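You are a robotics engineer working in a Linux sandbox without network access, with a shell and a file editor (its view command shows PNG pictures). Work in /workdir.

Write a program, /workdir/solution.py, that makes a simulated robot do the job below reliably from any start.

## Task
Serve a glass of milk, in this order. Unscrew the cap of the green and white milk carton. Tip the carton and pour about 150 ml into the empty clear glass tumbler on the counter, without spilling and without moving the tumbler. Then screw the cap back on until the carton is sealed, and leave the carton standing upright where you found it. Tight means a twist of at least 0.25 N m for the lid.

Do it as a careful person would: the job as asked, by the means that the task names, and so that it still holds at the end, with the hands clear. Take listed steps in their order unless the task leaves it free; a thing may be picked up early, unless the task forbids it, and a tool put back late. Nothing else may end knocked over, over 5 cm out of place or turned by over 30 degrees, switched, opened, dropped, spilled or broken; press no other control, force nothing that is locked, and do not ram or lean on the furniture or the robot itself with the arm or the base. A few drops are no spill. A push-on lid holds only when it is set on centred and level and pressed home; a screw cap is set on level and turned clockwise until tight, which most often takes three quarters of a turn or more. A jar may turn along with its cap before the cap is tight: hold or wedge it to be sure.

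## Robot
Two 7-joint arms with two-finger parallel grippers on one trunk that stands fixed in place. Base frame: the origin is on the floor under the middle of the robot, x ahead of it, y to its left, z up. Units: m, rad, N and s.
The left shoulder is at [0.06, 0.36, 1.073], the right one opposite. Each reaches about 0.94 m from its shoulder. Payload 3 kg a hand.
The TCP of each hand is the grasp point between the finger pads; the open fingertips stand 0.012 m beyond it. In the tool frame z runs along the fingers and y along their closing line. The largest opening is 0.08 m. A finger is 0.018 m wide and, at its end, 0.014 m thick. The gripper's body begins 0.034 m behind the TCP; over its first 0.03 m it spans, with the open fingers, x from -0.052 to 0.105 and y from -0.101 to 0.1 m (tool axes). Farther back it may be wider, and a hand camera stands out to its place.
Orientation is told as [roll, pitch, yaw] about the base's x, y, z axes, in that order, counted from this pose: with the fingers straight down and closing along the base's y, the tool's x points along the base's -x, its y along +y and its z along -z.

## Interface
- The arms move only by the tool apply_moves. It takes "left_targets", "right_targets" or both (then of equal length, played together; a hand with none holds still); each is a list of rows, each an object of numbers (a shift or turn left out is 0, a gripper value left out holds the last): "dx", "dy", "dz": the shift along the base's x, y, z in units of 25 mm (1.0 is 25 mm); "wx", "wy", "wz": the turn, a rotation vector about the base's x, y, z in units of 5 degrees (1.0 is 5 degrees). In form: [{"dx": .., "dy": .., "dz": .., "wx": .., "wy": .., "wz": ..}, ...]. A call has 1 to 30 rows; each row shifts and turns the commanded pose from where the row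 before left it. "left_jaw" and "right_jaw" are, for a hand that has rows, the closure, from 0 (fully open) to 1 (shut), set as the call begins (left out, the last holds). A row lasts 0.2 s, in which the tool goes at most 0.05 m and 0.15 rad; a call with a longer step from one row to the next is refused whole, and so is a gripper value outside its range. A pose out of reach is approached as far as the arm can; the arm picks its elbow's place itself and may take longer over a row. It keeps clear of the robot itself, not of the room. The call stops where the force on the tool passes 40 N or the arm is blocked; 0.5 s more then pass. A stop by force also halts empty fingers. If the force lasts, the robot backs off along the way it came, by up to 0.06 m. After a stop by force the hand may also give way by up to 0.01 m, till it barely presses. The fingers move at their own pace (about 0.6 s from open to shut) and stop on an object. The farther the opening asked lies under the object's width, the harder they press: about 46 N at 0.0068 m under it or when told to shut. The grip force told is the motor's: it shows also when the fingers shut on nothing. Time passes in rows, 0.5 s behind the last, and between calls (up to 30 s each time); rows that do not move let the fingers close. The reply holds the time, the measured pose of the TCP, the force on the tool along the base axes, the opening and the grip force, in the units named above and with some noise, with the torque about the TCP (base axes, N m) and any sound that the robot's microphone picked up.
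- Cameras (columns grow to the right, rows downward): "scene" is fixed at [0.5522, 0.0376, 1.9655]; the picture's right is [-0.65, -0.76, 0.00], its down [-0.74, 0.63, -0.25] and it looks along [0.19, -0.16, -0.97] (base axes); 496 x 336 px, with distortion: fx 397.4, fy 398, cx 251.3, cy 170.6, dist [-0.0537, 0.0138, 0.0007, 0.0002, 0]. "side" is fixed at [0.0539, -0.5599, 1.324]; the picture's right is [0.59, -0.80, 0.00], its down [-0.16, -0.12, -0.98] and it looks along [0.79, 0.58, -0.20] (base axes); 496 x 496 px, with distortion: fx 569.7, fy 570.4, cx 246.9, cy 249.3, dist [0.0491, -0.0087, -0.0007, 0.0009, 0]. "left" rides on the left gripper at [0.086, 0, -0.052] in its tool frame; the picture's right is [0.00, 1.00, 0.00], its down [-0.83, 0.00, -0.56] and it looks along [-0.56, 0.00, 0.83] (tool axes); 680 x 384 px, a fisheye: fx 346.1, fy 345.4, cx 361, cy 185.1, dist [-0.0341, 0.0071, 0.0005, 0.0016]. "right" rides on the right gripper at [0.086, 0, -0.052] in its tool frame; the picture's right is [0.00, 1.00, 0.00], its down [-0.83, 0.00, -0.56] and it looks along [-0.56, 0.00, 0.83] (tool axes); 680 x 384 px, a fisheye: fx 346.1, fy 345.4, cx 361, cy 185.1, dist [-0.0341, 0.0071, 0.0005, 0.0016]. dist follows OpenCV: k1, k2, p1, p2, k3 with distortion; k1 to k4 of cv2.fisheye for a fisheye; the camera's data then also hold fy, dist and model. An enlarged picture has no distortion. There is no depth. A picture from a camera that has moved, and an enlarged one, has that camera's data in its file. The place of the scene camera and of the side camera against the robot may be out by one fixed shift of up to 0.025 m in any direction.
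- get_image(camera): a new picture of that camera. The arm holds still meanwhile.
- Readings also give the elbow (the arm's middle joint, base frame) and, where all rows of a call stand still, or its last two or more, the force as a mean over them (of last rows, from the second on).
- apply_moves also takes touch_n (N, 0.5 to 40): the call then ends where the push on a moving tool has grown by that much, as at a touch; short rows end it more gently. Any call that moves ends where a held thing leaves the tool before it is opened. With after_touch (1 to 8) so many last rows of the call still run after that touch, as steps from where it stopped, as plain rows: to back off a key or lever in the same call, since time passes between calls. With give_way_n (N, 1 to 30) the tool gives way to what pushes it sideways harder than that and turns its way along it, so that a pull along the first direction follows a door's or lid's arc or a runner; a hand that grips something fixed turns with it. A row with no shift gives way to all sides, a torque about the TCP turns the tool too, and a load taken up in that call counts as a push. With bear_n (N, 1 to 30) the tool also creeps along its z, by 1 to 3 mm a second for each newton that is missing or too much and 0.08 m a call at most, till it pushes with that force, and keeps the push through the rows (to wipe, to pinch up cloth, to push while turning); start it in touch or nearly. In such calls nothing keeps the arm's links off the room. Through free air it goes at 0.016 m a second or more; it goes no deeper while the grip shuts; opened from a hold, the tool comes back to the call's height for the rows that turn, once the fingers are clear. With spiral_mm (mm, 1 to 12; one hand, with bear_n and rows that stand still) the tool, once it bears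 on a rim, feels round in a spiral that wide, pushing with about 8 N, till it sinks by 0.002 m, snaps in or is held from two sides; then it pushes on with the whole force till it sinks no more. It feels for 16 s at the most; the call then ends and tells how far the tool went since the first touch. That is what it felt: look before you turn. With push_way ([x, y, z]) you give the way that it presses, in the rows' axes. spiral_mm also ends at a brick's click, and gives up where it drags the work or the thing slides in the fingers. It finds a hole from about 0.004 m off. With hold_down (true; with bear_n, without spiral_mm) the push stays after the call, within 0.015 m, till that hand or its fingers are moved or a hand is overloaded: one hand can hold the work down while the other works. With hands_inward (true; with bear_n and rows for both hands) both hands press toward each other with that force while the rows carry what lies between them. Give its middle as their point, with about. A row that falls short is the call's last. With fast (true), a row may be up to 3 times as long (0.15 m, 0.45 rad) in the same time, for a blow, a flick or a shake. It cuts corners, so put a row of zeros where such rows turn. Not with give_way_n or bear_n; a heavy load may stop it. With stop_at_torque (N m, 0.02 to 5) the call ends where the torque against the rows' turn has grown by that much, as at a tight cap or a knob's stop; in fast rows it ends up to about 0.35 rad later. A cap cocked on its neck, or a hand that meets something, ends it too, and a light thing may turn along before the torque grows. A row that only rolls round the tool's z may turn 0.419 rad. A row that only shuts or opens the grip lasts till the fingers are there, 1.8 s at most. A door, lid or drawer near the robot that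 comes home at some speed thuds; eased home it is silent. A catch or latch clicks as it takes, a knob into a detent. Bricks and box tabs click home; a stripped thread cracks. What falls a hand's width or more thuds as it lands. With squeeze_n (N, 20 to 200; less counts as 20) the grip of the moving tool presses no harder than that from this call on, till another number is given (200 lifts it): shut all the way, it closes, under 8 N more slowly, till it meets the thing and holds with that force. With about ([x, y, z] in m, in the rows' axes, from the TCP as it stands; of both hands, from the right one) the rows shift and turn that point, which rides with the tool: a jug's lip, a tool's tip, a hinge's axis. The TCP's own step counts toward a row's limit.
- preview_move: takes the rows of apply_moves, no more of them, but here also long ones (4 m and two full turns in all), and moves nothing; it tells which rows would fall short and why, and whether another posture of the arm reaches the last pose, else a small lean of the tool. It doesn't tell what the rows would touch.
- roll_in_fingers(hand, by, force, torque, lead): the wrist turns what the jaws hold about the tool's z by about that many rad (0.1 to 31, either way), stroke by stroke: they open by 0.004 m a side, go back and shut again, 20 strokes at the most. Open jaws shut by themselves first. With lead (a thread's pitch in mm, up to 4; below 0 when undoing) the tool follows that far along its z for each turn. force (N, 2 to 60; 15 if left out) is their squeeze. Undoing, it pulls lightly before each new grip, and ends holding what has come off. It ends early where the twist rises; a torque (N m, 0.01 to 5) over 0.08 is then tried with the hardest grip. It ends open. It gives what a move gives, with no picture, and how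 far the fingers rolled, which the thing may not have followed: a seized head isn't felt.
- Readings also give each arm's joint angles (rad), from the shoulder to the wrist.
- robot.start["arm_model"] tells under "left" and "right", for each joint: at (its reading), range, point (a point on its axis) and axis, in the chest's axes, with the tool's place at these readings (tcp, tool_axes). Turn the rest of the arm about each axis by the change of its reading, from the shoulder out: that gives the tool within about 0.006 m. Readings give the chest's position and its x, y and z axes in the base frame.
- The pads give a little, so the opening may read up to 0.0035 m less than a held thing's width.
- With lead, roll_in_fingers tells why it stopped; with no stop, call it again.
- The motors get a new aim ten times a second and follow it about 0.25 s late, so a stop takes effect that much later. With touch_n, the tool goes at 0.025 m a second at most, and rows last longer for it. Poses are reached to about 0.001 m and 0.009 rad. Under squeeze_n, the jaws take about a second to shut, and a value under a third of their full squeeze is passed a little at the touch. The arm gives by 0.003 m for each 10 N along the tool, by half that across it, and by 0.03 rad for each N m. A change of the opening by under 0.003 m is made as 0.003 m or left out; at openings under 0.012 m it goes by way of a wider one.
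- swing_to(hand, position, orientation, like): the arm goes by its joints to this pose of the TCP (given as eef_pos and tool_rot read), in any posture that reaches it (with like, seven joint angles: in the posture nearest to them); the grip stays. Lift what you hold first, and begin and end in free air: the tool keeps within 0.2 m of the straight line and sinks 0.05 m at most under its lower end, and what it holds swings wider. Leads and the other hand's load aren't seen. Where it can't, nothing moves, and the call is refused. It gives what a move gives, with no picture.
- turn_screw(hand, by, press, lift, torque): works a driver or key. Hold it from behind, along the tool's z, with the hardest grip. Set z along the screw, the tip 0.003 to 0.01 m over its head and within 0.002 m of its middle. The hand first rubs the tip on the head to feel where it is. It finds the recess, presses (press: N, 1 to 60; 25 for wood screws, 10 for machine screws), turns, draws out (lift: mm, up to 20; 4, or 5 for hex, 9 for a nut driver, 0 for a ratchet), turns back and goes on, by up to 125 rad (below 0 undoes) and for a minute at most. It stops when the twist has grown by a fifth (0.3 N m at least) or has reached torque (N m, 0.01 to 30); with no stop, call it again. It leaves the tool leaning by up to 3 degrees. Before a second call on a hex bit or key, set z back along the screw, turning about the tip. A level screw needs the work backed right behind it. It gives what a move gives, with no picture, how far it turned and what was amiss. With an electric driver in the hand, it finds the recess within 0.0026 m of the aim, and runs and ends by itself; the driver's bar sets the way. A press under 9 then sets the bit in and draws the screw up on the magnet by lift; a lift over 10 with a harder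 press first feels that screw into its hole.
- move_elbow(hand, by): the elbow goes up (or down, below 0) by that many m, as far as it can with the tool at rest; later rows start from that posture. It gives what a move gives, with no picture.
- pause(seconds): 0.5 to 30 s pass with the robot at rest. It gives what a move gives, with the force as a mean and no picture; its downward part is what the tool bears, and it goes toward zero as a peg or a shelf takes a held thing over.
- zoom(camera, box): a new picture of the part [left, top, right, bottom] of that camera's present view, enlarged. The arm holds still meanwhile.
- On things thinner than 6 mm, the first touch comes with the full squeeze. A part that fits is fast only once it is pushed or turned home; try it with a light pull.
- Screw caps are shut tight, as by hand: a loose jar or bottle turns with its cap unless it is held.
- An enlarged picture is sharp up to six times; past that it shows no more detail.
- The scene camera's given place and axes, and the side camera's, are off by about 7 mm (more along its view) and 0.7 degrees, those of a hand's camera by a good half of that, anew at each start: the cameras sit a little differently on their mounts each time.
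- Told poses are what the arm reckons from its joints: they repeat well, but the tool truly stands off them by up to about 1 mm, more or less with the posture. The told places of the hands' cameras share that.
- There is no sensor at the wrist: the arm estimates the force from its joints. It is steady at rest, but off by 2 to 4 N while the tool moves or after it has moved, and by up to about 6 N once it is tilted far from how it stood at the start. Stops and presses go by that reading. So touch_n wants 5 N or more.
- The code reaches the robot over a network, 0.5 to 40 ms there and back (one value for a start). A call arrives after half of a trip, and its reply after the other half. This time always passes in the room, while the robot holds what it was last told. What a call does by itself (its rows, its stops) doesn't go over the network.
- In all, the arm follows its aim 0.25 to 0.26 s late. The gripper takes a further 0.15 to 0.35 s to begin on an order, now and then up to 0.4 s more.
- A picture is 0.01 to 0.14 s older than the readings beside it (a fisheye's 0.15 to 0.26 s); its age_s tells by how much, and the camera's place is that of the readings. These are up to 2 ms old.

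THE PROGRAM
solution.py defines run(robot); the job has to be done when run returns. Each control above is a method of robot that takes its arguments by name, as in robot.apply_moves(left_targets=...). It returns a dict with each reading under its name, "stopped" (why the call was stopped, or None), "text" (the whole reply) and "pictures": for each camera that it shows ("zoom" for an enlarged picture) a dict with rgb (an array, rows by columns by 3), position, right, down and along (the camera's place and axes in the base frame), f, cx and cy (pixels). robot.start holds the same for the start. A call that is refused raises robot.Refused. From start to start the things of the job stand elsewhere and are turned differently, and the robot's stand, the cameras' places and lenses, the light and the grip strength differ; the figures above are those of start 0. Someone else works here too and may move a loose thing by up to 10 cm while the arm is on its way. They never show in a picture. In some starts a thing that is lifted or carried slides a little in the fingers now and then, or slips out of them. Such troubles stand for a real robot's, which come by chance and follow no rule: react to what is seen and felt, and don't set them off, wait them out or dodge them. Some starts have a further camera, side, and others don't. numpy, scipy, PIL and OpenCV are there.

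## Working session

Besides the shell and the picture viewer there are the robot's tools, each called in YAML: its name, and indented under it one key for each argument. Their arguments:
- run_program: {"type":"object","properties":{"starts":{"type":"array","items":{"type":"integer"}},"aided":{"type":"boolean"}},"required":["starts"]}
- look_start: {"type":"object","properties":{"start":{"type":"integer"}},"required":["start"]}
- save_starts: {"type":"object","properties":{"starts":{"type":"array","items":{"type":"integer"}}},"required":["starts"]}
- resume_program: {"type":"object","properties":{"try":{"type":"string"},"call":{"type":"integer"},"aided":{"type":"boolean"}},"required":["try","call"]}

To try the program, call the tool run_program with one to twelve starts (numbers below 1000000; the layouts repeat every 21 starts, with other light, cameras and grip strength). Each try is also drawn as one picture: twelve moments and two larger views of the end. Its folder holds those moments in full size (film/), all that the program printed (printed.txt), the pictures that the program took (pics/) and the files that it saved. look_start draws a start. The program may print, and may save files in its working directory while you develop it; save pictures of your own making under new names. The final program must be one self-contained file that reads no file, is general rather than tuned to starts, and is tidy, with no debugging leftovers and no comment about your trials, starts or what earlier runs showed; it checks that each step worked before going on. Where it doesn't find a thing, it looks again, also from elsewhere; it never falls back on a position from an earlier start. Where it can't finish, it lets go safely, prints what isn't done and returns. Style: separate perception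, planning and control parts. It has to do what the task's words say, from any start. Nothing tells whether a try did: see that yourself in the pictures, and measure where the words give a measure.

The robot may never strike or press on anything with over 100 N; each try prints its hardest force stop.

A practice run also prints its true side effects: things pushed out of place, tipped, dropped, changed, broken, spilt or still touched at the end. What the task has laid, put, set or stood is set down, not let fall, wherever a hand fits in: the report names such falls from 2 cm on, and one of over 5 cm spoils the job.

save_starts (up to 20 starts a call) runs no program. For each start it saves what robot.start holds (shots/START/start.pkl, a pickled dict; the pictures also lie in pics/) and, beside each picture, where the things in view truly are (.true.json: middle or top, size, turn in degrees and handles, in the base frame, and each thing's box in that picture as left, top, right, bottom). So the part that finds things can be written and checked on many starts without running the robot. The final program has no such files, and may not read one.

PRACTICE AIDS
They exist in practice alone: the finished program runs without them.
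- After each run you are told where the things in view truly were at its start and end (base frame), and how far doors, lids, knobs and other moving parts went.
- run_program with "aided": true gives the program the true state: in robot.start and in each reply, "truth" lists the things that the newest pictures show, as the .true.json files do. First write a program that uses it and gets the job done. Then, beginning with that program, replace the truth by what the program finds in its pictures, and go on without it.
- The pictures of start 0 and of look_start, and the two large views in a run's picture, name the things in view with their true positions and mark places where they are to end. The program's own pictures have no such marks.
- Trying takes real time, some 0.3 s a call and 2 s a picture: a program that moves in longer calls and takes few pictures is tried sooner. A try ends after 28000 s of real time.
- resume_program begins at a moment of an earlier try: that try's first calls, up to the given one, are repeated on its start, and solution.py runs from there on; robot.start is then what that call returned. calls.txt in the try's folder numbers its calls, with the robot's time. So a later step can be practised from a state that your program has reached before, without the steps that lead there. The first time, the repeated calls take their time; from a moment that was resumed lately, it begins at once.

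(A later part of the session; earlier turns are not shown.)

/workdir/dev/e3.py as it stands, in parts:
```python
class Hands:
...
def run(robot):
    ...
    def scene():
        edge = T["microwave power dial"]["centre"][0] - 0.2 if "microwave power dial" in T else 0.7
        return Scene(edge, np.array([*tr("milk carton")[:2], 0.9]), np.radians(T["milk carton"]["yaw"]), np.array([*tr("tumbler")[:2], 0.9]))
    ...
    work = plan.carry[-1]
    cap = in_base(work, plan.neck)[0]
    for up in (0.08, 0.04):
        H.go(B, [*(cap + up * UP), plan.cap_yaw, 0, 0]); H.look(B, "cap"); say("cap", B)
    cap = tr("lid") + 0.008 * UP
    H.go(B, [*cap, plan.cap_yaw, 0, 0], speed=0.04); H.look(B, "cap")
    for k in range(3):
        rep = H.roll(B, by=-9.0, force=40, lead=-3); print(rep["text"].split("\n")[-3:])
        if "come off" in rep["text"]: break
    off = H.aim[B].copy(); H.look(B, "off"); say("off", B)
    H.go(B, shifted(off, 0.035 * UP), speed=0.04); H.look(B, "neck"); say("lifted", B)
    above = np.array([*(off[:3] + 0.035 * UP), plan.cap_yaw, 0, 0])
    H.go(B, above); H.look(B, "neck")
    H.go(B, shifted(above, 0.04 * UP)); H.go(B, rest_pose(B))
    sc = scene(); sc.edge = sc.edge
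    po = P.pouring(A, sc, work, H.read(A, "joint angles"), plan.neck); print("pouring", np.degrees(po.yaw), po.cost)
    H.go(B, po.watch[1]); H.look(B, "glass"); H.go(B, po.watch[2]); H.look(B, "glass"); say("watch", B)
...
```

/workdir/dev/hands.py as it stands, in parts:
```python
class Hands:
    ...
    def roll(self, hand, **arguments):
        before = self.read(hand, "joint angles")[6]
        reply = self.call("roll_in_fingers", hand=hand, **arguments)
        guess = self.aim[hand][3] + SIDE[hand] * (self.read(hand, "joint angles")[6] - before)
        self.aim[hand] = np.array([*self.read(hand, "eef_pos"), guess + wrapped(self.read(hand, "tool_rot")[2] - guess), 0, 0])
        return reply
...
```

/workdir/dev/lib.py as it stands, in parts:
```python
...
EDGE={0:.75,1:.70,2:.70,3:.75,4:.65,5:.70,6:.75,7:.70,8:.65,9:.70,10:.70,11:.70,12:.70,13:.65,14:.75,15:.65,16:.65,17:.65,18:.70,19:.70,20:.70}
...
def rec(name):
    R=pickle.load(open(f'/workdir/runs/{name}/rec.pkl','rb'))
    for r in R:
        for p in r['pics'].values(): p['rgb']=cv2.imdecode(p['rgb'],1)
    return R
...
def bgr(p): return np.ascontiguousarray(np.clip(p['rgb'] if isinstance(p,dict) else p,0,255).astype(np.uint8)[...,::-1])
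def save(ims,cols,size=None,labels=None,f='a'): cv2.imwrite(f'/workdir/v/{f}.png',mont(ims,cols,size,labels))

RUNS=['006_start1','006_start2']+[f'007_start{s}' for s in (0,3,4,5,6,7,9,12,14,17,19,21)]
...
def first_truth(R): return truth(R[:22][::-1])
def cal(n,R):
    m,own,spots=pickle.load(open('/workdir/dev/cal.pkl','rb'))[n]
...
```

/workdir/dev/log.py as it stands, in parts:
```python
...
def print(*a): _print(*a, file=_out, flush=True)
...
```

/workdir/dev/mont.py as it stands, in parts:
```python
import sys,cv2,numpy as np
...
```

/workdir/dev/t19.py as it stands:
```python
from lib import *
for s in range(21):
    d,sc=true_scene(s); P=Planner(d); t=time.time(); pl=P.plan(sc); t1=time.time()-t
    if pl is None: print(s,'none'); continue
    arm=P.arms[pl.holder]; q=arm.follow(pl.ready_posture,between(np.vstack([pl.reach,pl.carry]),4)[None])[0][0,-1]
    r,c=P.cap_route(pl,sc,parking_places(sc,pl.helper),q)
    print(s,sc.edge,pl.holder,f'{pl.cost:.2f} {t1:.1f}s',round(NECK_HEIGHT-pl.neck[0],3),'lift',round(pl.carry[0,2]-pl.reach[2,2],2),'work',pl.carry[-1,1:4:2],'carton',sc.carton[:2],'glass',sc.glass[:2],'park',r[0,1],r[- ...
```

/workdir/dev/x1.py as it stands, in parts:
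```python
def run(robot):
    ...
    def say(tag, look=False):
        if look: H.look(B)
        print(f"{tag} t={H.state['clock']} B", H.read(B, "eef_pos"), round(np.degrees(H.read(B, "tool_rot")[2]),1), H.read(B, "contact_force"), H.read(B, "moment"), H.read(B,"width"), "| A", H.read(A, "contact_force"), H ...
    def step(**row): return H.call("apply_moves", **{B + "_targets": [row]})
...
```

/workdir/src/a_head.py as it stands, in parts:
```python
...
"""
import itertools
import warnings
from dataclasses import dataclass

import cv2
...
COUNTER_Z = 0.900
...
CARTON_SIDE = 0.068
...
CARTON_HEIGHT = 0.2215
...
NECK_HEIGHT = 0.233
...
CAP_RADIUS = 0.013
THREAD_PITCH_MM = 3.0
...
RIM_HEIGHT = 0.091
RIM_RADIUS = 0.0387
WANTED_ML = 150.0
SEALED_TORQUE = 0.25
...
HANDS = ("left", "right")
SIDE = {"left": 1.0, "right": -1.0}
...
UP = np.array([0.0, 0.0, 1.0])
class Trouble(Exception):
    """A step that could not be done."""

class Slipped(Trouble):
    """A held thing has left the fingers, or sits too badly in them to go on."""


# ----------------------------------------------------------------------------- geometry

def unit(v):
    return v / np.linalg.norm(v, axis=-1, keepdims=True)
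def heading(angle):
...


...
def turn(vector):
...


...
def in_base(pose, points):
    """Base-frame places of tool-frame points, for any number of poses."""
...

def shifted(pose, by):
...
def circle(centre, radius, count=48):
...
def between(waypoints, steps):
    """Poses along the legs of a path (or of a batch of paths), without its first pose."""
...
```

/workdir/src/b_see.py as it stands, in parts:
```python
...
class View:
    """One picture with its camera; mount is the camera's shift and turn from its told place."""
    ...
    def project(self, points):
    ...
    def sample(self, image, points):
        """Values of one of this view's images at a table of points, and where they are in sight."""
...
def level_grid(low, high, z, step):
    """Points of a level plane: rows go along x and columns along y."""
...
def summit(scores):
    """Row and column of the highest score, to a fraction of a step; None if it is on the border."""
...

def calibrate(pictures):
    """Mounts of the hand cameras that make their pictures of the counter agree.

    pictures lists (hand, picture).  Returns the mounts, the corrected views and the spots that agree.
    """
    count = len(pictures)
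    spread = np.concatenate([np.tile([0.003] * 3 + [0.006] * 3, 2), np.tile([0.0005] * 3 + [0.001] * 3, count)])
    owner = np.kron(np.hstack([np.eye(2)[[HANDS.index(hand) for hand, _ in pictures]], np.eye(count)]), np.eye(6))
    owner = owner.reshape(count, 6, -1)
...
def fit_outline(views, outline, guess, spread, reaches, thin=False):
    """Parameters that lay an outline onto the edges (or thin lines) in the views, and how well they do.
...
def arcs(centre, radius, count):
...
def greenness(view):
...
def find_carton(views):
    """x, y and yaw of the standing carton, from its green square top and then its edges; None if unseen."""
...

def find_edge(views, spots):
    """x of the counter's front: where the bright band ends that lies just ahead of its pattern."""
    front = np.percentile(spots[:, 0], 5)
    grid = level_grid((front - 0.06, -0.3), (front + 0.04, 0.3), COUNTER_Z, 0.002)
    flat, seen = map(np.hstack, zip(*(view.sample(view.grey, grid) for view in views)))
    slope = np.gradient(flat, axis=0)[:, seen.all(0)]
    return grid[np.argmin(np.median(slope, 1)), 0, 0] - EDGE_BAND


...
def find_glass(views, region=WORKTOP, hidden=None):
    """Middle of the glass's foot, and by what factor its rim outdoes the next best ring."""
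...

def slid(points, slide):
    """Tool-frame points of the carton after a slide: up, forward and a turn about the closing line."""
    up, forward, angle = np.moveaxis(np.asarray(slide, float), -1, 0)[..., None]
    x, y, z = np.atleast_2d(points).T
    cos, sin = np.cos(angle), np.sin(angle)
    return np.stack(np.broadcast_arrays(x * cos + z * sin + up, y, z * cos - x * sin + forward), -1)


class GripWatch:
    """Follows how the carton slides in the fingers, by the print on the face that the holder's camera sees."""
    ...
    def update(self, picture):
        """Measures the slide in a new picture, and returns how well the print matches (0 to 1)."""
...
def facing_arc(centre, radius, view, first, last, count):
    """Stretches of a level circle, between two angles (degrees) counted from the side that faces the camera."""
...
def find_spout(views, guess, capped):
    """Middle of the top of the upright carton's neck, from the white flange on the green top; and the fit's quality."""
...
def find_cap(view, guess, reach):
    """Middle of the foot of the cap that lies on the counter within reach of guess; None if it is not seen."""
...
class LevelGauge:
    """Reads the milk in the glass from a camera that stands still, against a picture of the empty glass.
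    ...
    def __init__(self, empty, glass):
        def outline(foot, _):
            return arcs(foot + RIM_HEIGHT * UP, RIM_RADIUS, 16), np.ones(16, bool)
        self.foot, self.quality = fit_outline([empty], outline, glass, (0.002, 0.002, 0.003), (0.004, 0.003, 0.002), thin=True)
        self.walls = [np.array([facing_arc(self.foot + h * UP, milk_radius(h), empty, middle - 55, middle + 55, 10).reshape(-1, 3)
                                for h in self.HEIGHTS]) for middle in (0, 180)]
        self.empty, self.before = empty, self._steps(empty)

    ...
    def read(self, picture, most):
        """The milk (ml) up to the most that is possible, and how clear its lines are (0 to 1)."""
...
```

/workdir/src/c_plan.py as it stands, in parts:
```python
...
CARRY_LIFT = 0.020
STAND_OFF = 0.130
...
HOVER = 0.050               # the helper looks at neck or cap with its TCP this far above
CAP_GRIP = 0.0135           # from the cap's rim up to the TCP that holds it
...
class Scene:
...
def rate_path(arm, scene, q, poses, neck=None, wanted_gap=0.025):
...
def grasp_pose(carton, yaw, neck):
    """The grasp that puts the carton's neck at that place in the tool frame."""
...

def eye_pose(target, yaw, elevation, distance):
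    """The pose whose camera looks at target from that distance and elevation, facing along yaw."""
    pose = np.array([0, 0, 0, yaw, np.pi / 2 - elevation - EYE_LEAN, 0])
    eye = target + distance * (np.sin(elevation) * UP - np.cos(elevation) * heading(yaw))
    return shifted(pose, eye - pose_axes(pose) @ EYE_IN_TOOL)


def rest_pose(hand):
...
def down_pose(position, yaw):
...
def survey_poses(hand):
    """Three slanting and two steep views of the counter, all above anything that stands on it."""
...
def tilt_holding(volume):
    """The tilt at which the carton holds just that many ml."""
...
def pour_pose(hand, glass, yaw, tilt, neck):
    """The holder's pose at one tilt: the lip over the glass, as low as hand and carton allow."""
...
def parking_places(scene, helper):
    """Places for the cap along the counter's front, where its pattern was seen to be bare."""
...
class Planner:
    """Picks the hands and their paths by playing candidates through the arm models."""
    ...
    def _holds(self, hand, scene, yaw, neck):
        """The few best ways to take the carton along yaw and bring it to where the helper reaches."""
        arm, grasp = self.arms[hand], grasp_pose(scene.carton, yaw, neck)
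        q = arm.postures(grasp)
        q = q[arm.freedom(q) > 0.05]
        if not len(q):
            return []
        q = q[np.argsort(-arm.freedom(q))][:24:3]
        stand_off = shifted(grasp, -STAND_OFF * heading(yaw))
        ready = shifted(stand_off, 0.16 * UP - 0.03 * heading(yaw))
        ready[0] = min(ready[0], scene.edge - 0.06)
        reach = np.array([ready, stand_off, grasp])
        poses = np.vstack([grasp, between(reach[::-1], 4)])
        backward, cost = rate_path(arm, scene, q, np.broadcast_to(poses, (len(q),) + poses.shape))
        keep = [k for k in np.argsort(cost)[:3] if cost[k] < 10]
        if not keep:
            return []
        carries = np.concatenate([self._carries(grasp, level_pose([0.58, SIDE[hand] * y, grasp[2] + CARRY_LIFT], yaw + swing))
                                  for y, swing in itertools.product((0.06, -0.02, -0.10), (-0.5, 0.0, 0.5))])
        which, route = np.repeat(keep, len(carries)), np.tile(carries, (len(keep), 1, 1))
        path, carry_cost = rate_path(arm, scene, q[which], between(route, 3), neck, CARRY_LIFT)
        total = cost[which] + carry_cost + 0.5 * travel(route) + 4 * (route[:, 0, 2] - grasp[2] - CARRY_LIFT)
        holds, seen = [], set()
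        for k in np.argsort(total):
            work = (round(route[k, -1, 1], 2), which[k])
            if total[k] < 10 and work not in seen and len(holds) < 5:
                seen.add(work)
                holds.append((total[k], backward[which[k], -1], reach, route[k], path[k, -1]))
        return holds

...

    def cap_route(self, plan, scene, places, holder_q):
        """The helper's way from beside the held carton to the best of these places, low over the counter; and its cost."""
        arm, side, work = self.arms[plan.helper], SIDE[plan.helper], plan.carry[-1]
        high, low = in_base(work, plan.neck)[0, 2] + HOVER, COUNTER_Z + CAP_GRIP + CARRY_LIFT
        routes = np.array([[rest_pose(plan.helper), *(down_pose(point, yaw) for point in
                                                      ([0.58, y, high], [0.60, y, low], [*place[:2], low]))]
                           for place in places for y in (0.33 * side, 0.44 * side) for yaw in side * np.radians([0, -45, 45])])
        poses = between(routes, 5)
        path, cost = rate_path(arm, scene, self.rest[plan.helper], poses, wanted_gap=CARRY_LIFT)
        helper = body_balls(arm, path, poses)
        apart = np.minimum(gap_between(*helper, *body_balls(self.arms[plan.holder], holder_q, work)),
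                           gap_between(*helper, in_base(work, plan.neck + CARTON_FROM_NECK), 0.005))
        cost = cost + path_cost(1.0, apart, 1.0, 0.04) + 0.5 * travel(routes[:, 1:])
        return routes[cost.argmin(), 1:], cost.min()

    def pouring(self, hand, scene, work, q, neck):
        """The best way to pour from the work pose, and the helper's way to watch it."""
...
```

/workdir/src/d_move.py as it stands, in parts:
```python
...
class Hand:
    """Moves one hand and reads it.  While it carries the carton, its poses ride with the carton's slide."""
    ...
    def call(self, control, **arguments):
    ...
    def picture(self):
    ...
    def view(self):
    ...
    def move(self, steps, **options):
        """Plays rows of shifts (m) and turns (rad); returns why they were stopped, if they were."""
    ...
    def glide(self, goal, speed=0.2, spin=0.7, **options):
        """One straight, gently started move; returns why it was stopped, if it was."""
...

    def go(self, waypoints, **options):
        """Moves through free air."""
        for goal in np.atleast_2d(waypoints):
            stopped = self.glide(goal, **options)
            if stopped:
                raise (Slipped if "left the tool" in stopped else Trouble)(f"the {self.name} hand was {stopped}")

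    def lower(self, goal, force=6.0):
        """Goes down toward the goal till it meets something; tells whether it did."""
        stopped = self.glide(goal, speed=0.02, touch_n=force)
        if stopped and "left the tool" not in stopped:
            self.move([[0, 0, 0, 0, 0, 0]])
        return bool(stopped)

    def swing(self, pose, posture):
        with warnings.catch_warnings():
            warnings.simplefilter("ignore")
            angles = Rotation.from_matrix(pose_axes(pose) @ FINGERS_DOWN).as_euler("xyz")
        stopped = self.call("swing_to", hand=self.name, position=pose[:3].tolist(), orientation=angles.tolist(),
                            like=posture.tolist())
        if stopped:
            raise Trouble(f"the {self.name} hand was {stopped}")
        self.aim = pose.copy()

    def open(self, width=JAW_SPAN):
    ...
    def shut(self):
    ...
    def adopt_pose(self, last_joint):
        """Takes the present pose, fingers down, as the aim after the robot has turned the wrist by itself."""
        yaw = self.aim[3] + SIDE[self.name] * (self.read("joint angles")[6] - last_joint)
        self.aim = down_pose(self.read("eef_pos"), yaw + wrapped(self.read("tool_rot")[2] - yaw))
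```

View /workdir/v/a.png

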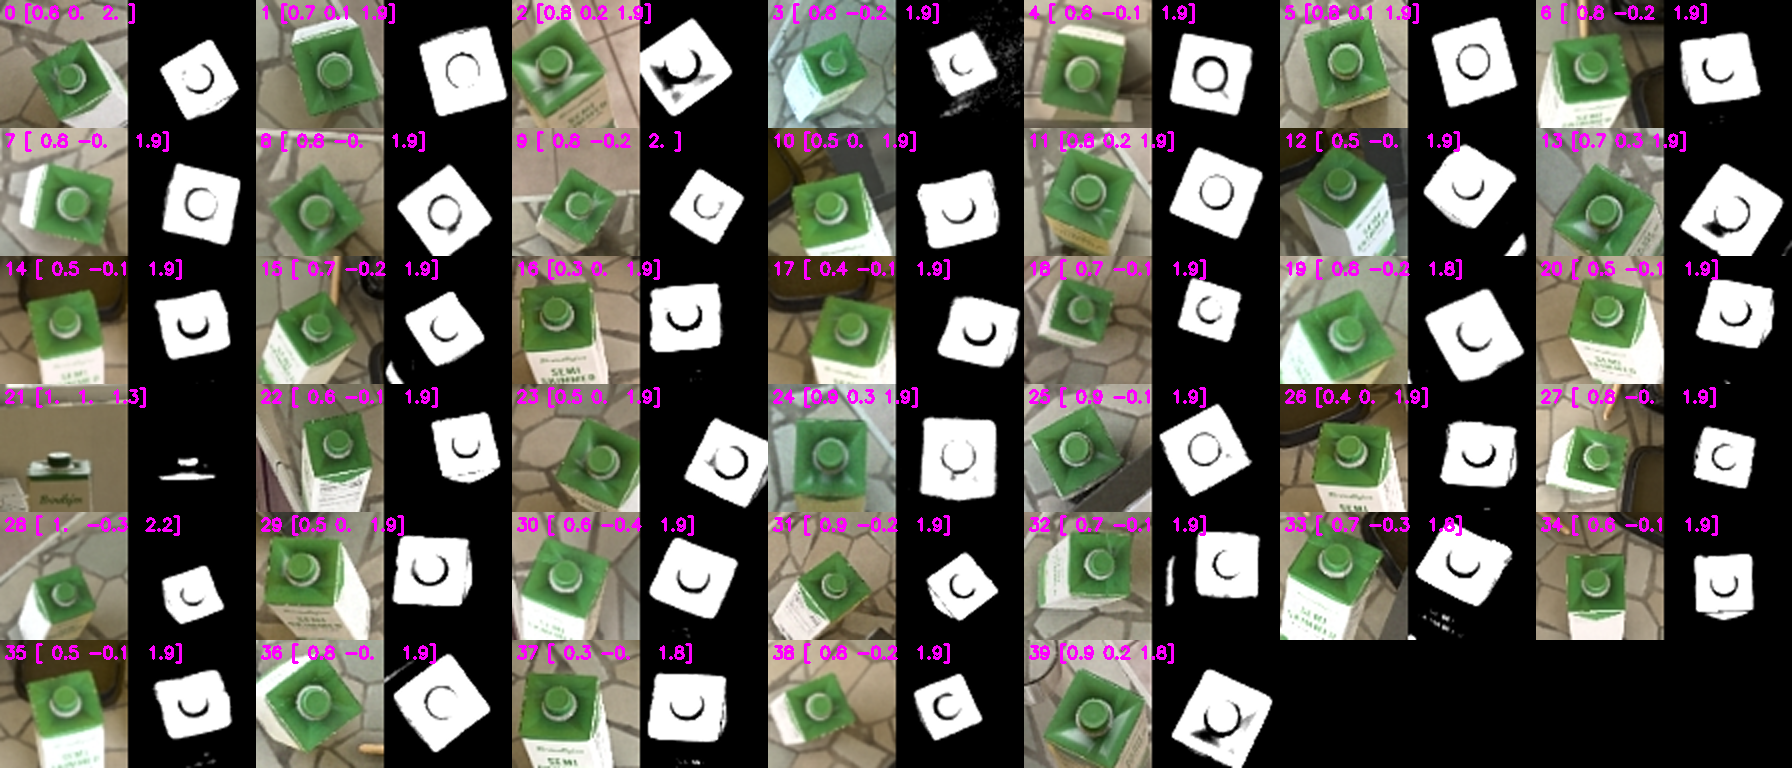

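```bash
cd /workdir && python - <<'E'
import re
p='src/a_head.py'; s=open(p).read()
s=s.replace("import itertools\nimport warnings\n","import itertools\nimport time\nimport warnings\n")
s=s.replace('''class Slipped(Trouble):
    """A held thing has left the fingers, or sits too badly in them to go on."""
''','''class Slipped(Trouble):
    """A held thing has left the fingers of a hand, or sits too badly in them to go on."""

    def __init__(self, hand):
        super().__init__(f"what the {hand} hand held has slipped")
        self.hand = hand
''')
open(p,'w').write(s)

p='src/b_see.py'; s=open(p).read()
s=s.replace('''def find_edge(views, spots):''','''def carton_corners(foot, yaw):
    ring = foot + CARTON_SIDE / np.sqrt(2) * heading(yaw + np.pi / 4 + np.pi / 2 * np.arange(4))
    return np.vstack([ring, ring + CARTON_HEIGHT * UP])


def carton_seen_at(view, foot, yaw):
    """Whether a near view shows the carton standing at that place."""
    place, quality = fit_outline([view], carton_outline, [*foot[:2], yaw], (0.005, 0.005, 0.05), (0.006, 0.004, 0.002, 0.0012))
    return quality > 0.3 and np.linalg.norm(place[:2] - foot[:2]) < 0.007


def carton_unmoved(before, now, foot):
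    """Whether two pictures of a fixed camera show the green top of the carton at the same place."""
    top = foot + CARTON_HEIGHT * UP
    scale, middle = before.focal[0] / np.linalg.norm(top - before.position), tuple(before.project(top))
    size, reach = int(0.13 * scale), 4
    patch = cv2.getRectSubPix(greenness(before), (size, size), middle)
    window = cv2.getRectSubPix(greenness(now), (size + 2 * reach, size + 2 * reach), middle)
    scores = cv2.matchTemplate(window, patch, cv2.TM_CCOEFF_NORMED)
    best = summit(scores)
    return best is not None and scores.max() > 0.75 and np.linalg.norm(best - reach) < 0.003 * scale


def find_edge(views, spots):''')
open(p,'w').write(s)

p='src/c_plan.py'; s=open(p).read()
old=s[s.index('    def cap_route('):s.index('        poses = between(routes, 5)\n        path, cost = rate_path(arm, scene, self.rest[plan.helper]')]
new='''    def cap_route(self, plan, scene, places, holder_q):
        """The helper's way from beside the held carton to just over the best of these places, and its cost.

        It runs low over the counter and ends with a quarter turn.
        """
        arm, side, work = self.arms[plan.helper], SIDE[plan.helper], plan.carry[-1]
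        high, low = in_base(work, plan.neck)[0, 2] + HOVER, COUNTER_Z + CAP_GRIP + CARRY_LIFT
        routes = np.array([[rest_pose(plan.helper), down_pose([0.58, y, high], yaw), down_pose([0.60, y, low], yaw),
                            down_pose([*place[:2], low], yaw), down_pose([*place[:2], low], turned)]
                           for place in places for y in (0.33 * side, 0.44 * side)
                           for yaw, turned in side * np.radians([(-45, 45), (45, -45), (0, -90)])])
'''
s=s.replace(old,new)
open(p,'w').write(s)

p='src/d_move.py'; s=open(p).read()
old=s[s.index('    def go(self'):s.index('    def swing(')]
new='''    def go(self, waypoints, **options):
        """Moves through free air."""
        for goal in np.atleast_2d(waypoints):
            stopped = self.glide(goal, **options)
            if stopped:
                raise Slipped(self.name) if "left the tool" in stopped else Trouble(f"the {self.name} hand was {stopped}")

    def view_from(self, pose):
        self.go(pose)
        return self.view()

    def lower(self, goal, beyond=0.005):
        """Goes down till it meets something; that is expected at the goal."""
        for _ in range(3):
            stopped = self.glide(shifted(goal, -beyond * UP), speed=0.015, touch_n=6)
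            if not stopped or self.aim[2] < goal[2] + 0.006:
                return

    def rise(self, height):
        self.go(shifted(self.aim, max(height - self.aim[2], 0) * UP))

'''
s=s.replace(old,new)
open(p,'w').write(s.rstrip('\n')+'\n')
E
cat > src/e_job.py <<'E'


CAP_OPENING = 0.045
CAP_HOLD = 0.006            # from the neck's top up to the TCP that holds the shut cap
TIGHT = SEALED_TORQUE + 0.17
FULLEST_ML, EMPTIEST_ML = 930.0, 20.0
STOP_DELAY = 0.55           # from the last picture of a pour till the milk stops rising
CLEAR_Z = 1.27


class Job:
    """The steps of the job.  Each starts from what is done so far, so it can be taken up again after a trouble."""

    def __init__(self, robot):
        self.robot, self.readings = robot, dict(robot.start)
        self.hands = {name: Hand(robot, name, self.readings) for name in HANDS}
        self.planner = Planner(robot.start)
        self.scene = self.overview = self.plan = self.holder = self.helper = None
        self.home = None        # foot and yaw of the carton where it was first taken
        self.grip = None        # follows the carton in the fingers while it is held
        self.is_open = False
        self.cap_place = None   # where the cap lies, if that is known
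        self.milk = 0.0

    def serve(self):
        for words, step in (("unscrew the cap", self.open_carton), ("pour the milk", self.pour),
                            ("screw the cap on", self.close_carton), ("put the carton back", self.put_back)):
            try:
                self.persist(step)
            except (Trouble, self.robot.Refused) as trouble:
                print(f"Not done: {words} ({trouble}).")

    def persist(self, step):
        for tries_left in (2, 1, 0):
            try:
                return step()
            except (Trouble, self.robot.Refused) as trouble:
                self.recover(trouble)
                if not tries_left:
                    raise

    def recover(self, trouble):
        """Frees the helper and, unless only the cap has slipped, stands the carton in its place and lets go."""
        if self.plan is None:
            return
        if self.is_open and self.helper.holds(2 * CAP_RADIUS):
            self.park_cap()
        self.withdraw_helper()
        slipped = trouble.hand if isinstance(trouble, Slipped) else None
        if slipped == self.helper.name:
            return
        if self.grip and self.holder.holds(CARTON_SIDE):
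            if slipped:
                self.holder.slide = np.array([self.holder.slide[0] - CARRY_LIFT - 0.002, 0.0, 0.0])
                self.holder.go(self.holder.aim)
            self.holder.go(self.way_home(), speed=0.08)
            self.set_down(beyond=0.03)
        self.release()
        self.holder.rise(self.plan.reach[0, 2])
        self.holder.swing(rest_pose(self.holder.name), self.planner.rest[self.holder.name])

    # Looking round.

    def overhead(self):
        return View(self.robot.get_image(camera="scene")["pictures"]["scene"])

    def survey(self):
        """Finds the counter, the carton and the glass through both hand cameras."""
        glasses = []
        for aside in np.array([(0, 0, 0), (-0.03, 0.04, 0.01), (0.02, -0.03, 0.03)]):
            for hand in self.hands.values():
                hand.go(rest_pose(hand.name))
            self.overview, pictures = self.overhead(), []
            for hand in self.hands.values():
                for pose in survey_poses(hand.name):
                    hand.go(shifted(pose, aside * [1, SIDE[hand.name], 1]))
                    pictures.append((hand.name, hand.picture()))
                hand.go(rest_pose(hand.name))
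            mounts, views, spots = calibrate(pictures)
            (x, y, yaw), quality = find_carton(views)
            carton = np.array([x, y, COUNTER_Z])
            glass, margin = (self.scene.glass, np.inf) if self.milk else find_glass(views, hidden=carton_corners(carton, yaw))
            if quality > 0.38 and (margin > 1.2 or any(np.linalg.norm(glass - other) < 0.005 for other in glasses)):
                for hand in self.hands.values():
                    hand.mount = mounts[hand.name]
                self.scene = Scene(find_edge(views, spots), carton, yaw, glass, spots)
                return
            glasses.append(glass)
        raise Trouble("the carton or the glass is not found")

    # The carton in the holder's fingers.

    def hold_carton(self):
        """Takes the carton, unless it is held, and brings it to where the helper reaches its cap."""
        if not self.grip:
            self.take_carton()
            self.carry(self.plan.carry)

    def take_carton(self):
        doubted = None
        for _ in range(4):
            self.survey()
            plan = self.planner.plan(self.scene, self.plan if self.home else None)
            if plan is None:
                raise Trouble("no way to hold the carton is found")
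            self.plan, self.holder, self.helper = plan, self.hands[plan.holder], self.hands[plan.helper]
            confirmed = doubted is not None and np.linalg.norm(self.scene.carton - doubted) < 0.003
            self.holder.swing(plan.reach[0], plan.ready_posture)
            if self.reach_carton(confirmed):
                self.holder.shut()
                if self.holder.holds(CARTON_SIDE):
                    self.home = self.home or (self.scene.carton, plan.reach[2, 3])
                    self.grip = GripWatch(self.holder.view(), plan.reach[2], plan.neck)
                    return
                self.holder.open()
            doubted = self.scene.carton
            if self.holder.aim[2] < plan.reach[0, 2]:
                self.holder.go(plan.reach[1::-1], speed=0.1)
            self.holder.swing(rest_pose(plan.holder), self.planner.rest[plan.holder])
        raise Trouble("the carton could not be taken")

    def reach_carton(self, confirmed):
        """Brings the open fingers round the carton, as long as it is seen to stay in its place."""
        ready, stand_off, grasp = self.plan.reach
        for pose, speed in ((stand_off, 0.15), ((stand_off + grasp) / 2, 0.1), (grasp, 0.05)):
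            if not confirmed and not carton_unmoved(self.overview, self.overhead(), self.scene.carton):
                return False
            self.holder.go(pose, speed=speed)
            if not confirmed and pose is stand_off and not carton_seen_at(self.holder.view(), self.scene.carton, grasp[3]):
                return False
        return True

    def check_grip(self):
        """Measures how the carton sits in the fingers and makes up for a slide; tells whether there was one."""
        likeness = self.grip.update(self.holder.picture())
        up, forward, angle = self.grip.slide
        if likeness < 0.45 or np.hypot(up, forward) > 0.012 or abs(angle) > np.radians(10) or not self.holder.holds(CARTON_SIDE):
            raise Slipped(self.holder.name)
        ends = self.plan.neck - [[0, 0, 0], [NECK_HEIGHT, 0, 0]]
        moved = np.linalg.norm(slid(ends, self.grip.slide) - slid(ends, self.holder.slide), axis=1).max() > 0.002
        if moved:
            self.holder.slide = self.grip.slide
            self.holder.go(self.holder.aim, speed=0.05, spin=0.3)
        return moved

    def carry(self, waypoints):
        for pose in np.atleast_2d(waypoints):
            self.holder.go(pose, speed=0.08, spin=0.4)
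            self.check_grip()

    def way_home(self):
        return self.planner.way_home(self.holder.name, self.scene, grasp_pose(*self.home, self.plan.neck),
                                     self.holder.aim, self.holder.read("joint angles"), self.plan.neck)

    def release(self):
        self.holder.open()
        self.grip, self.holder.slide = None, np.zeros(3)

    def set_down(self, beyond):
        """Lowers the carton from just over its place, lets go and backs away."""
        grasp = grasp_pose(*self.home, self.plan.neck)
        self.holder.lower(grasp, beyond)
        self.release()
        self.holder.go(reach_poses(grasp, self.scene)[1], speed=0.08)

    def put_back(self):
        if self.home is None:
            return
        self.hold_carton()
        self.carry(self.way_home())
        self.set_down(beyond=0.008)
        ready = reach_poses(self.holder.aim, self.scene)[0]
        stands = carton_seen_at(self.holder.view(), *self.home)
        self.holder.go(shifted(self.holder.aim, 0.16 * UP))
        if not (stands or carton_seen_at(self.holder.view(), *self.home)):
            print("The carton is not seen to stand in its place.")

    # The cap.

    def cap_yaws(self):
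        """The two opposite yaws of the helper between which it works on the cap, the lower first."""
        return sorted(self.plan.cap_yaw + SIDE[self.helper.name] * np.radians([60, -120]))

    def sight_neck(self):
        """The top of the neck, as the mean of two opposite views, in which the camera's errors cancel."""
        self.check_grip()
        guess = in_base(self.holder.aim, self.plan.neck)[0]
        for height in (HOVER, HOVER, HOVER - 0.01, HOVER + 0.015):
            sights = [find_spout([self.helper.view_from(down_pose(guess + height * UP, yaw))], guess, not self.is_open)
                      for yaw in self.cap_yaws()]
            (first, second), qualities = zip(*sights)
            if not self.check_grip() and min(qualities) > 0.3 and np.linalg.norm(first - second) < 0.010:
                return np.append((first + second)[:2] / 2, guess[2])
        raise Trouble("the neck of the carton is not seen")

    def withdraw_helper(self):
        self.helper.open(CAP_OPENING)
        self.helper.rise(CLEAR_Z)
        self.helper.go(rest_pose(self.helper.name))

    def open_carton(self):
        if self.is_open:
            return
        self.hold_carton()
        helper, yaw = self.helper, self.plan.cap_yaw
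        helper.open(CAP_OPENING)
        helper.go(down_pose(in_base(self.holder.aim, self.plan.neck)[0] + 2 * HOVER * UP, yaw))
        neck = self.sight_neck()
        helper.go(down_pose(neck + HOVER * UP, yaw))
        helper.go(down_pose(neck + CAP_HOLD * UP, yaw), speed=0.04)
        for _ in range(2):
            last_joint = helper.read("joint angles")[6]
            stopped = helper.call("roll_in_fingers", hand=helper.name, by=-9.0, force=40, lead=-THREAD_PITCH_MM)
            helper.adopt_pose(last_joint)
            if stopped and "come off" in stopped:
                break
        else:
            raise Trouble("the cap does not come off")
        self.is_open = True
        helper.go(down_pose(neck + HOVER * UP, helper.aim[3]), speed=0.04)
        self.park_cap()
        self.withdraw_helper()

    def cap_route(self, places):
        route, cost = self.planner.cap_route(self.plan, self.scene, places, self.holder.read("joint angles"))
        if cost >= 10:
            raise Trouble("the place of the cap is out of reach")
        return route

    def park_cap(self):
        """Sets the held cap on the counter, and leaves the open fingers just over it."""
        route = self.cap_route(parking_places(self.scene, self.helper.name))[:-1]
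        self.cap_place = None
        self.helper.rise(route[0, 2])
        self.helper.go(route)
        self.helper.lower(shifted(route[-1], -CARRY_LIFT * UP))
        self.helper.open(CAP_OPENING)
        self.helper.go(route[-1], speed=0.05)
        self.cap_place = find_cap(self.helper.view(), np.append(route[-1, :2], COUNTER_Z), 0.02)

    def search_cap(self):
        """Looks over the counter for a cap that is not where it was left."""
        for pose in survey_poses(self.helper.name):
            for guess in level_grid((self.scene.edge + 0.08, -0.4), (self.scene.edge + 0.09, 0.41), COUNTER_Z, 0.16)[0]:
                pass
        raise Trouble("the cap is not found")

    def fetch_cap(self):
        """Takes the cap from the counter; a grip from two sides first centres it between the fingers."""
        helper = self.helper
        for _ in range(4):
            if self.cap_place is None:
                self.cap_place = self.search_cap()
            expected, route = self.cap_place, self.cap_route([self.cap_place])
            helper.go(route[:-1])
            self.cap_place = find_cap(helper.view(), expected, 0.11)
            if self.cap_place is not None and np.linalg.norm(self.cap_place - expected) < 0.02:
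                for pose in route[-2:]:
                    helper.open(CAP_OPENING)
                    helper.go(down_pose(self.cap_place + CAP_GRIP * UP, pose[3]), speed=0.04)
                    helper.shut()
                if helper.holds(2 * CAP_RADIUS):
                    self.cap_place = None
                    helper.go(route[-1], speed=0.05)
                    helper.go(route[-2::-1])
                    return
            self.withdraw_helper()
        raise Trouble("the cap could not be taken")

    def start_thread(self, neck, feel):
        """Sets the cap on the neck and turns it under a light push; a pull then tells whether the thread holds."""
        helper, yaw = self.helper, self.cap_yaws()[1]
        hanging = self.holder.read("contact_force")[2]
        helper.go(down_pose(neck + (CAP_GRIP + 0.005) * UP, yaw), speed=0.04)
        helper.lower(down_pose(neck + (CAP_HOLD + 0.002) * UP, yaw), beyond=0.002)
        last_joint = helper.read("joint angles")[6]
        helper.move(np.zeros((3, 6)), bear_n=6)
        if feel and helper.read("eef_pos")[2] > neck[2] + CAP_HOLD + 0.003:
            helper.move(np.zeros((3, 6)), bear_n=6, spiral_mm=4)
        helper.move([[0, 0, 0, 0, 0, -0.14]] * 10, bear_n=6, stop_at_torque=0.35)
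        helper.move([[0, 0, 0.0016, 0, 0, 0]] * 4)
        holds = self.holder.read("contact_force")[2] > hanging + 4
        if holds:
            helper.move([[0, 0, -0.002, 0, 0, 0]] * 2)
        helper.adopt_pose(last_joint)
        return holds

    def tighten(self):
        """Turns the cap home in strokes and lets go of it; returns how far it went (rad)."""
        helper, (low, high) = self.helper, self.cap_yaws()
        moment = lambda: helper.read("moment")[2]
        turned = high - helper.aim[3]
        for _ in range(5):
            slack, twist, yaw, last_joint = [moment()], 0.0, helper.aim[3], helper.read("joint angles")[6]
            while yaw > low and twist < TIGHT:
                step = np.radians(10 if twist < 0.15 else 4)
                helper.move([[0, 0, -step / (2 * np.pi) * THREAD_PITCH_MM / 1000, 0, 0, -step]])
                yaw, turned, twist = yaw - step, turned + step, moment() - np.median(slack)
                slack += [moment()] * (twist < 0.15)
            loaded = moment()
            helper.open(CAP_OPENING)
            helper.adopt_pose(last_joint)
            if twist >= TIGHT and loaded - moment() > SEALED_TORQUE + 0.05:
                return turned
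            helper.go(down_pose(helper.aim[:3], high), spin=1.5)
            helper.shut()
            if not helper.holds(2 * CAP_RADIUS):
                break
        raise Trouble("the cap does not get tight")

    def close_carton(self):
        for attempt in range(4):
            if not self.is_open:
                return
            self.hold_carton()
            self.fetch_cap()
            neck = self.sight_neck()
            if self.start_thread(neck, feel=attempt > 0):
                self.is_open = False
                cocked = self.tighten() < np.radians(150)
                self.withdraw_helper()
                if cocked:
                    self.open_carton()
            else:
                self.park_cap()
                self.withdraw_helper()
        if self.is_open:
            raise Trouble("the cap does not take the thread")

    # The pour.

    def pour(self):
        doubted = False
        for _ in range(4):
            if self.milk:
                return
            if not self.is_open:
                raise Trouble("the carton is shut")
            self.hold_carton()
            expected = self.scene.glass
            way = self.planner.pouring(self.holder.name, self.scene, self.holder.aim, self.holder.read("joint angles"), self.plan.neck)
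            if way.cost >= 10:
                raise Trouble("the glass is out of reach")
            views = [self.helper.view_from(pose) for pose in way.watch[1:]]
            found = find_glass(views, (expected[:2] - 0.15, expected[:2] + 0.15))[0]
            if np.linalg.norm(found - expected) > 0.008:
                self.scene.glass, doubted = found, False
            else:
                self.visit_glass(way, None if doubted else find_rim(views[1], expected))
                doubted = True
            self.helper.go(way.watch[1::-1])
        if not self.milk:
            raise Trouble("the glass is not found")

    def visit_glass(self, way, rim):
        """Brings the carton to the glass, pours if the rim has stayed as it was seen, and comes back."""
        for reached in (1, 2):
            self.carry(way.approach[reached])
            if rim:
                foot, quality = find_rim(self.helper.view(), self.scene.glass)
                if quality < 0.7 * rim[1] or np.linalg.norm(foot - rim[0]) > 0.005:
                    break
        else:
            self.fill_glass(lambda tilt: pour_pose(self.holder.name, self.scene.glass, way.yaw, tilt, self.plan.neck))
        self.carry(way.approach[reached - 1::-1])

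    def fill_glass(self, pose_at):
        holder, left = self.holder, FULLEST_ML
        tilt = lambda: abs(holder.aim[5] - np.pi)
        try:
            self.carry([pose_at(angle) for angle in np.radians([18, 36])])
            gauge = LevelGauge(self.helper.view(), self.scene.glass)
            for _ in range(3):
                left = self.tip(gauge, pose_at, left)
                holder.go(pose_at(max(tilt() - np.radians(30), np.radians(36))))
                holder.call("pause", seconds=1.0)
                level, clearness = gauge.read(self.helper.picture(), self.milk + 70)
                self.milk = level if clearness > 0.3 else self.milk
                if self.milk > WANTED_ML - 12 or left <= EMPTIEST_ML:
                    break
                left += 60
        finally:
            holder.go([pose_at(angle) for angle in np.linspace(tilt(), 0, 4)[1:]], spin=0.5)
        self.check_grip()
        if abs(self.milk - WANTED_ML) > 25:
            print(f"The glass holds about {self.milk:.0f} ml.")

    def tip(self, gauge, pose_at, left):
        """Tilts on, step by step, till the milk is about to reach its mark; left is what the carton holds at a tilt."""
        times, levels = [], []
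        for step in itertools.count():
            if left <= EMPTIEST_ML:
                return left
            left -= 25 if self.milk < 60 else 10
            self.holder.go(pose_at(tilt_holding(left)))
            level, clearness = gauge.read(self.helper.picture(), self.milk + 70)
            if clearness > 0.35 or self.milk:
                self.milk = max(self.milk, level)
                times.append(self.readings["clock"])
                levels.append(level)
            elif step % 3 == 2:
                self.check_grip()
            if len(levels) >= 3:
                rate, level = np.polyfit(np.array(times[-4:]) - times[-1], levels[-4:], 1)
                spare = (WANTED_ML - level) / max(rate, 5.0) - STOP_DELAY
                if spare < 0.75:
                    time.sleep(max(spare, 0.0))
                    return left
            if self.milk >= WANTED_ML:
                return left


def run(robot):
    Job(robot).serve()
E
python - <<'E'
p='/workdir/src/b_see.py'; s=open(p).read()
old=s[s.index("        def outline(foot, _):\n            return arcs(foot + RIM_HEIGHT"):s.index("        self.walls = [")]
s=s.replace(old,"        foot = find_rim(empty, glass)[0]\n").replace("facing_arc(self.foot + h * UP","facing_arc(foot + h * UP")
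s=s.replace('''def slid(points, slide):''','''def find_rim(view, glass):
    """The foot of the glass as one near view has it, from its rim; and the fit's quality."""
    def outline(foot, _):
        return arcs(foot + RIM_HEIGHT * UP, RIM_RADIUS, 16), np.ones(16, bool)
    return fit_outline([view], outline, glass, (0.002, 0.002, 0.003), (0.004, 0.003, 0.002), thin=True)


def slid(points, slide):''')
open(p,'w').write(s)
p='/workdir/src/c_plan.py'; s=open(p).read()
old=s[s.index("        stand_off = shifted(grasp, -STAND_OFF"):s.index("        poses = np.vstack([grasp, between(reach[::-1], 4)])")]
s=s.replace(old,"        reach = reach_poses(grasp, scene)\n")
s=s.replace('''def eye_pose(''','''def reach_poses(grasp, scene):
    """The way to a grasp: ready above the counter's front, stand-off, grasp."""
    stand_off = shifted(grasp, -STAND_OFF * heading(grasp[3]))
    ready = shifted(stand_off, 0.16 * UP - 0.03 * heading(grasp[3]))
    ready[0] = min(ready[0], scene.edge - 0.06)
    return np.array([ready, stand_off, grasp])


def eye_pose(''')
open(p,'w').write(s)
E
cd dev && python t19.py
```

```text
0 0.75 right 2.70 3.7s 0.14 lift 0.02 work [-0.06  -0.175] carton [0.795 0.083] glass [ 0.811 -0.273] park 0.33 [0.8   0.32  0.933 0.785] 0.35
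1 0.7 right 1.00 1.0s 0.14 lift 0.02 work [-0.06  -0.262] carton [0.739 0.147] glass [ 0.734 -0.162] park 0.33 [0.75  0.32  0.933 0.785] 0.33
2 0.7 left 0.68 1.5s 0.14 lift 0.02 work [-0.02   0.262] carton [ 0.743 -0.019] glass [ 0.779 -0.161] park -0.33 [ 0.75  -0.36   0.933 -0.785] 0.33
3 0.75 left 0.89 2.0s 0.14 lift 0.02 work [-0.02  0.89] carton [0.843 0.102] glass [ 0.856 -0.163] park -0.44 [ 0.8   -0.4    0.933  0.785] 0.35
4 0.65 right 4.41 2.0s 0.153 lift 0.02 work [-0.06  -0.157] carton [ 0.823 -0.092] glass [ 0.691 -0.015] park 0.33 [0.7   0.32  0.933 0.785] 0.30
5 0.7 right 1.04 0.9s 0.14 lift 0.02 work [-0.06  -0.297] carton [0.809 0.068] glass [ 0.779 -0.157] park 0.33 [0.75  0.32  0.933 0.785] 0.33
6 0.75 left 5.24 1.9s 0.14 lift 0.02 work [-0.02   0.157] carton [0.928 0.106] glass [ 0.918 -0.121] park -0.33 [ 0.8   -0.32   0.933 -0.785] 0.35
7 0.7 right 1.95 1.9s 0.14 lift 0.02 work [-0.06  -0.367] carton [0.819 0.094] glass [ 0.81  -0.198] park 0.33 [0.75  0.32  0.933 0.785] 0.33
8 0.65 left 0.90 2.3s 0.14 lift 0.02 work [-0.1    0.698] carton [ 0.748 -0.02 ] glass [ 0.691 -0.211] park -0.44 [ 0.7   -0.4    0.933 -0.785] 0.31
9 0.7 right 2.67 3.6s 0.14 lift 0.02 work [-0.06  -0.628] carton [ 0.743 -0.109] glass [ 0.873 -0.241] park 0.33 [0.75  0.32  0.933 0.785] 0.33
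10 0.7 right 3.09 2.8s 0.14 lift 0.02 work [-0.06  -0.175] carton [0.846 0.066] glass [ 0.788 -0.258] park 0.33 [0.75  0.32  0.933 0.785] 0.33
11 0.7 left 1.21 2.5s 0.14 lift 0.02 work [-0.02   0.593] carton [0.778 0.069] glass [ 0.774 -0.247] park -0.44 [ 0.75  -0.4    0.933 -0.785] 0.75
12 0.7 left 7.39 4.2s 0.153 lift 0.02 work [0.06  0.768] carton [0.855 0.026] glass [ 0.833 -0.139] park -0.33 [ 0.75  -0.32   0.933 -0.785] 0.33
13 0.65 left 0.88 1.6s 0.14 lift 0.02 work [-0.02   0.716] carton [0.76  0.071] glass [ 0.694 -0.189] park -0.33 [ 0.7   -0.36   0.933 -0.785] 0.31
14 0.75 left 3.77 1.4s 0.14 lift 0.02 work [0.06  0.541] carton [0.91  0.067] glass [ 0.873 -0.103] park -0.33 [ 0.8   -0.32   0.933 -0.785] 0.35
15 0.65 left 2.89 2.7s 0.14 lift 0.02 work [-0.02   0.681] carton [0.8   0.104] glass [ 0.733 -0.114] park -0.33 [ 0.7   -0.32   0.933 -0.785] 0.30
16 0.65 left 0.97 1.5s 0.14 lift 0.02 work [-0.1   -0.122] carton [0.705 0.04 ] glass [ 0.748 -0.17 ] park -0.44 [ 0.7   -0.4    0.933 -0.785] 0.31
17 0.65 left 2.96 3.3s 0.14 lift 0.02 work [-0.1  -0.14] carton [ 0.779 -0.017] glass [ 0.806 -0.287] park -0.44 [ 0.7   -0.4    0.933  1.571] 0.51
18 0.7 left 0.97 1.6s 0.14 lift 0.02 work [-0.02   0.524] carton [0.784 0.005] glass [ 0.797 -0.135] park -0.33 [ 0.75  -0.32   0.933 -0.785] 0.33
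19 0.7 right 1.04 1.6s 0.14 lift 0.02 work [-0.06  -0.576] carton [0.796 0.08 ] glass [ 0.754 -0.062] park 0.33 [0.75  0.32  0.933 0.785] 0.33
20 0.7 right 1.83 2.4s 0.14 lift 0.02 work [-0.06  -0.105] carton [0.781 0.103] glass [ 0.808 -0.237] park 0.33 [0.75  0.32  0.933 0.785] 0.33
```

```bash
cd /workdir/dev && cat > t24.py <<'E'
from lib import *
ims=[];L=[]
for n in RUNS:
    R=rec(n); m,views,spots=cal(n,R); e=EDGE[int(n.split('start')[1])%21]
    grid=level_grid((e-.05,-.6),(e+.3,.6),.9,.002)[::-1,::-1].copy()
    acc=[];
    for v in views:
        c,seen=v.sample(v.rgb,grid); acc.append(np.where(seen[...,None],c,np.nan))
    with warnings.catch_warnings():
        warnings.simplefilter('ignore'); im=bgr(np.nan_to_num(np.nanmedian(acc,0)))
    px=lambda p:(int((.6-p[1])/.002),int((e+.3-p[0])/.002))
    for s in spots[::3]: cv2.circle(im,px(s),1,(0,255,0),-1)
    sc=Scene(e,np.array([*first_truth(R)['milk carton']['centre'][:2],.9]),0,None,spots)
    for h in HANDS:
        for p in parking_places(sc,h): cv2.circle(im,px(p),4,(0,0,255),-1)
    for y in (-.32,.32): cv2.circle(im,px((e+.05,y)),52,(255,0,255),1)
    ims.append(im); L.append(n)
save(ims,3,None,L)
E
python t24.py
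```

```text
(no output)
```

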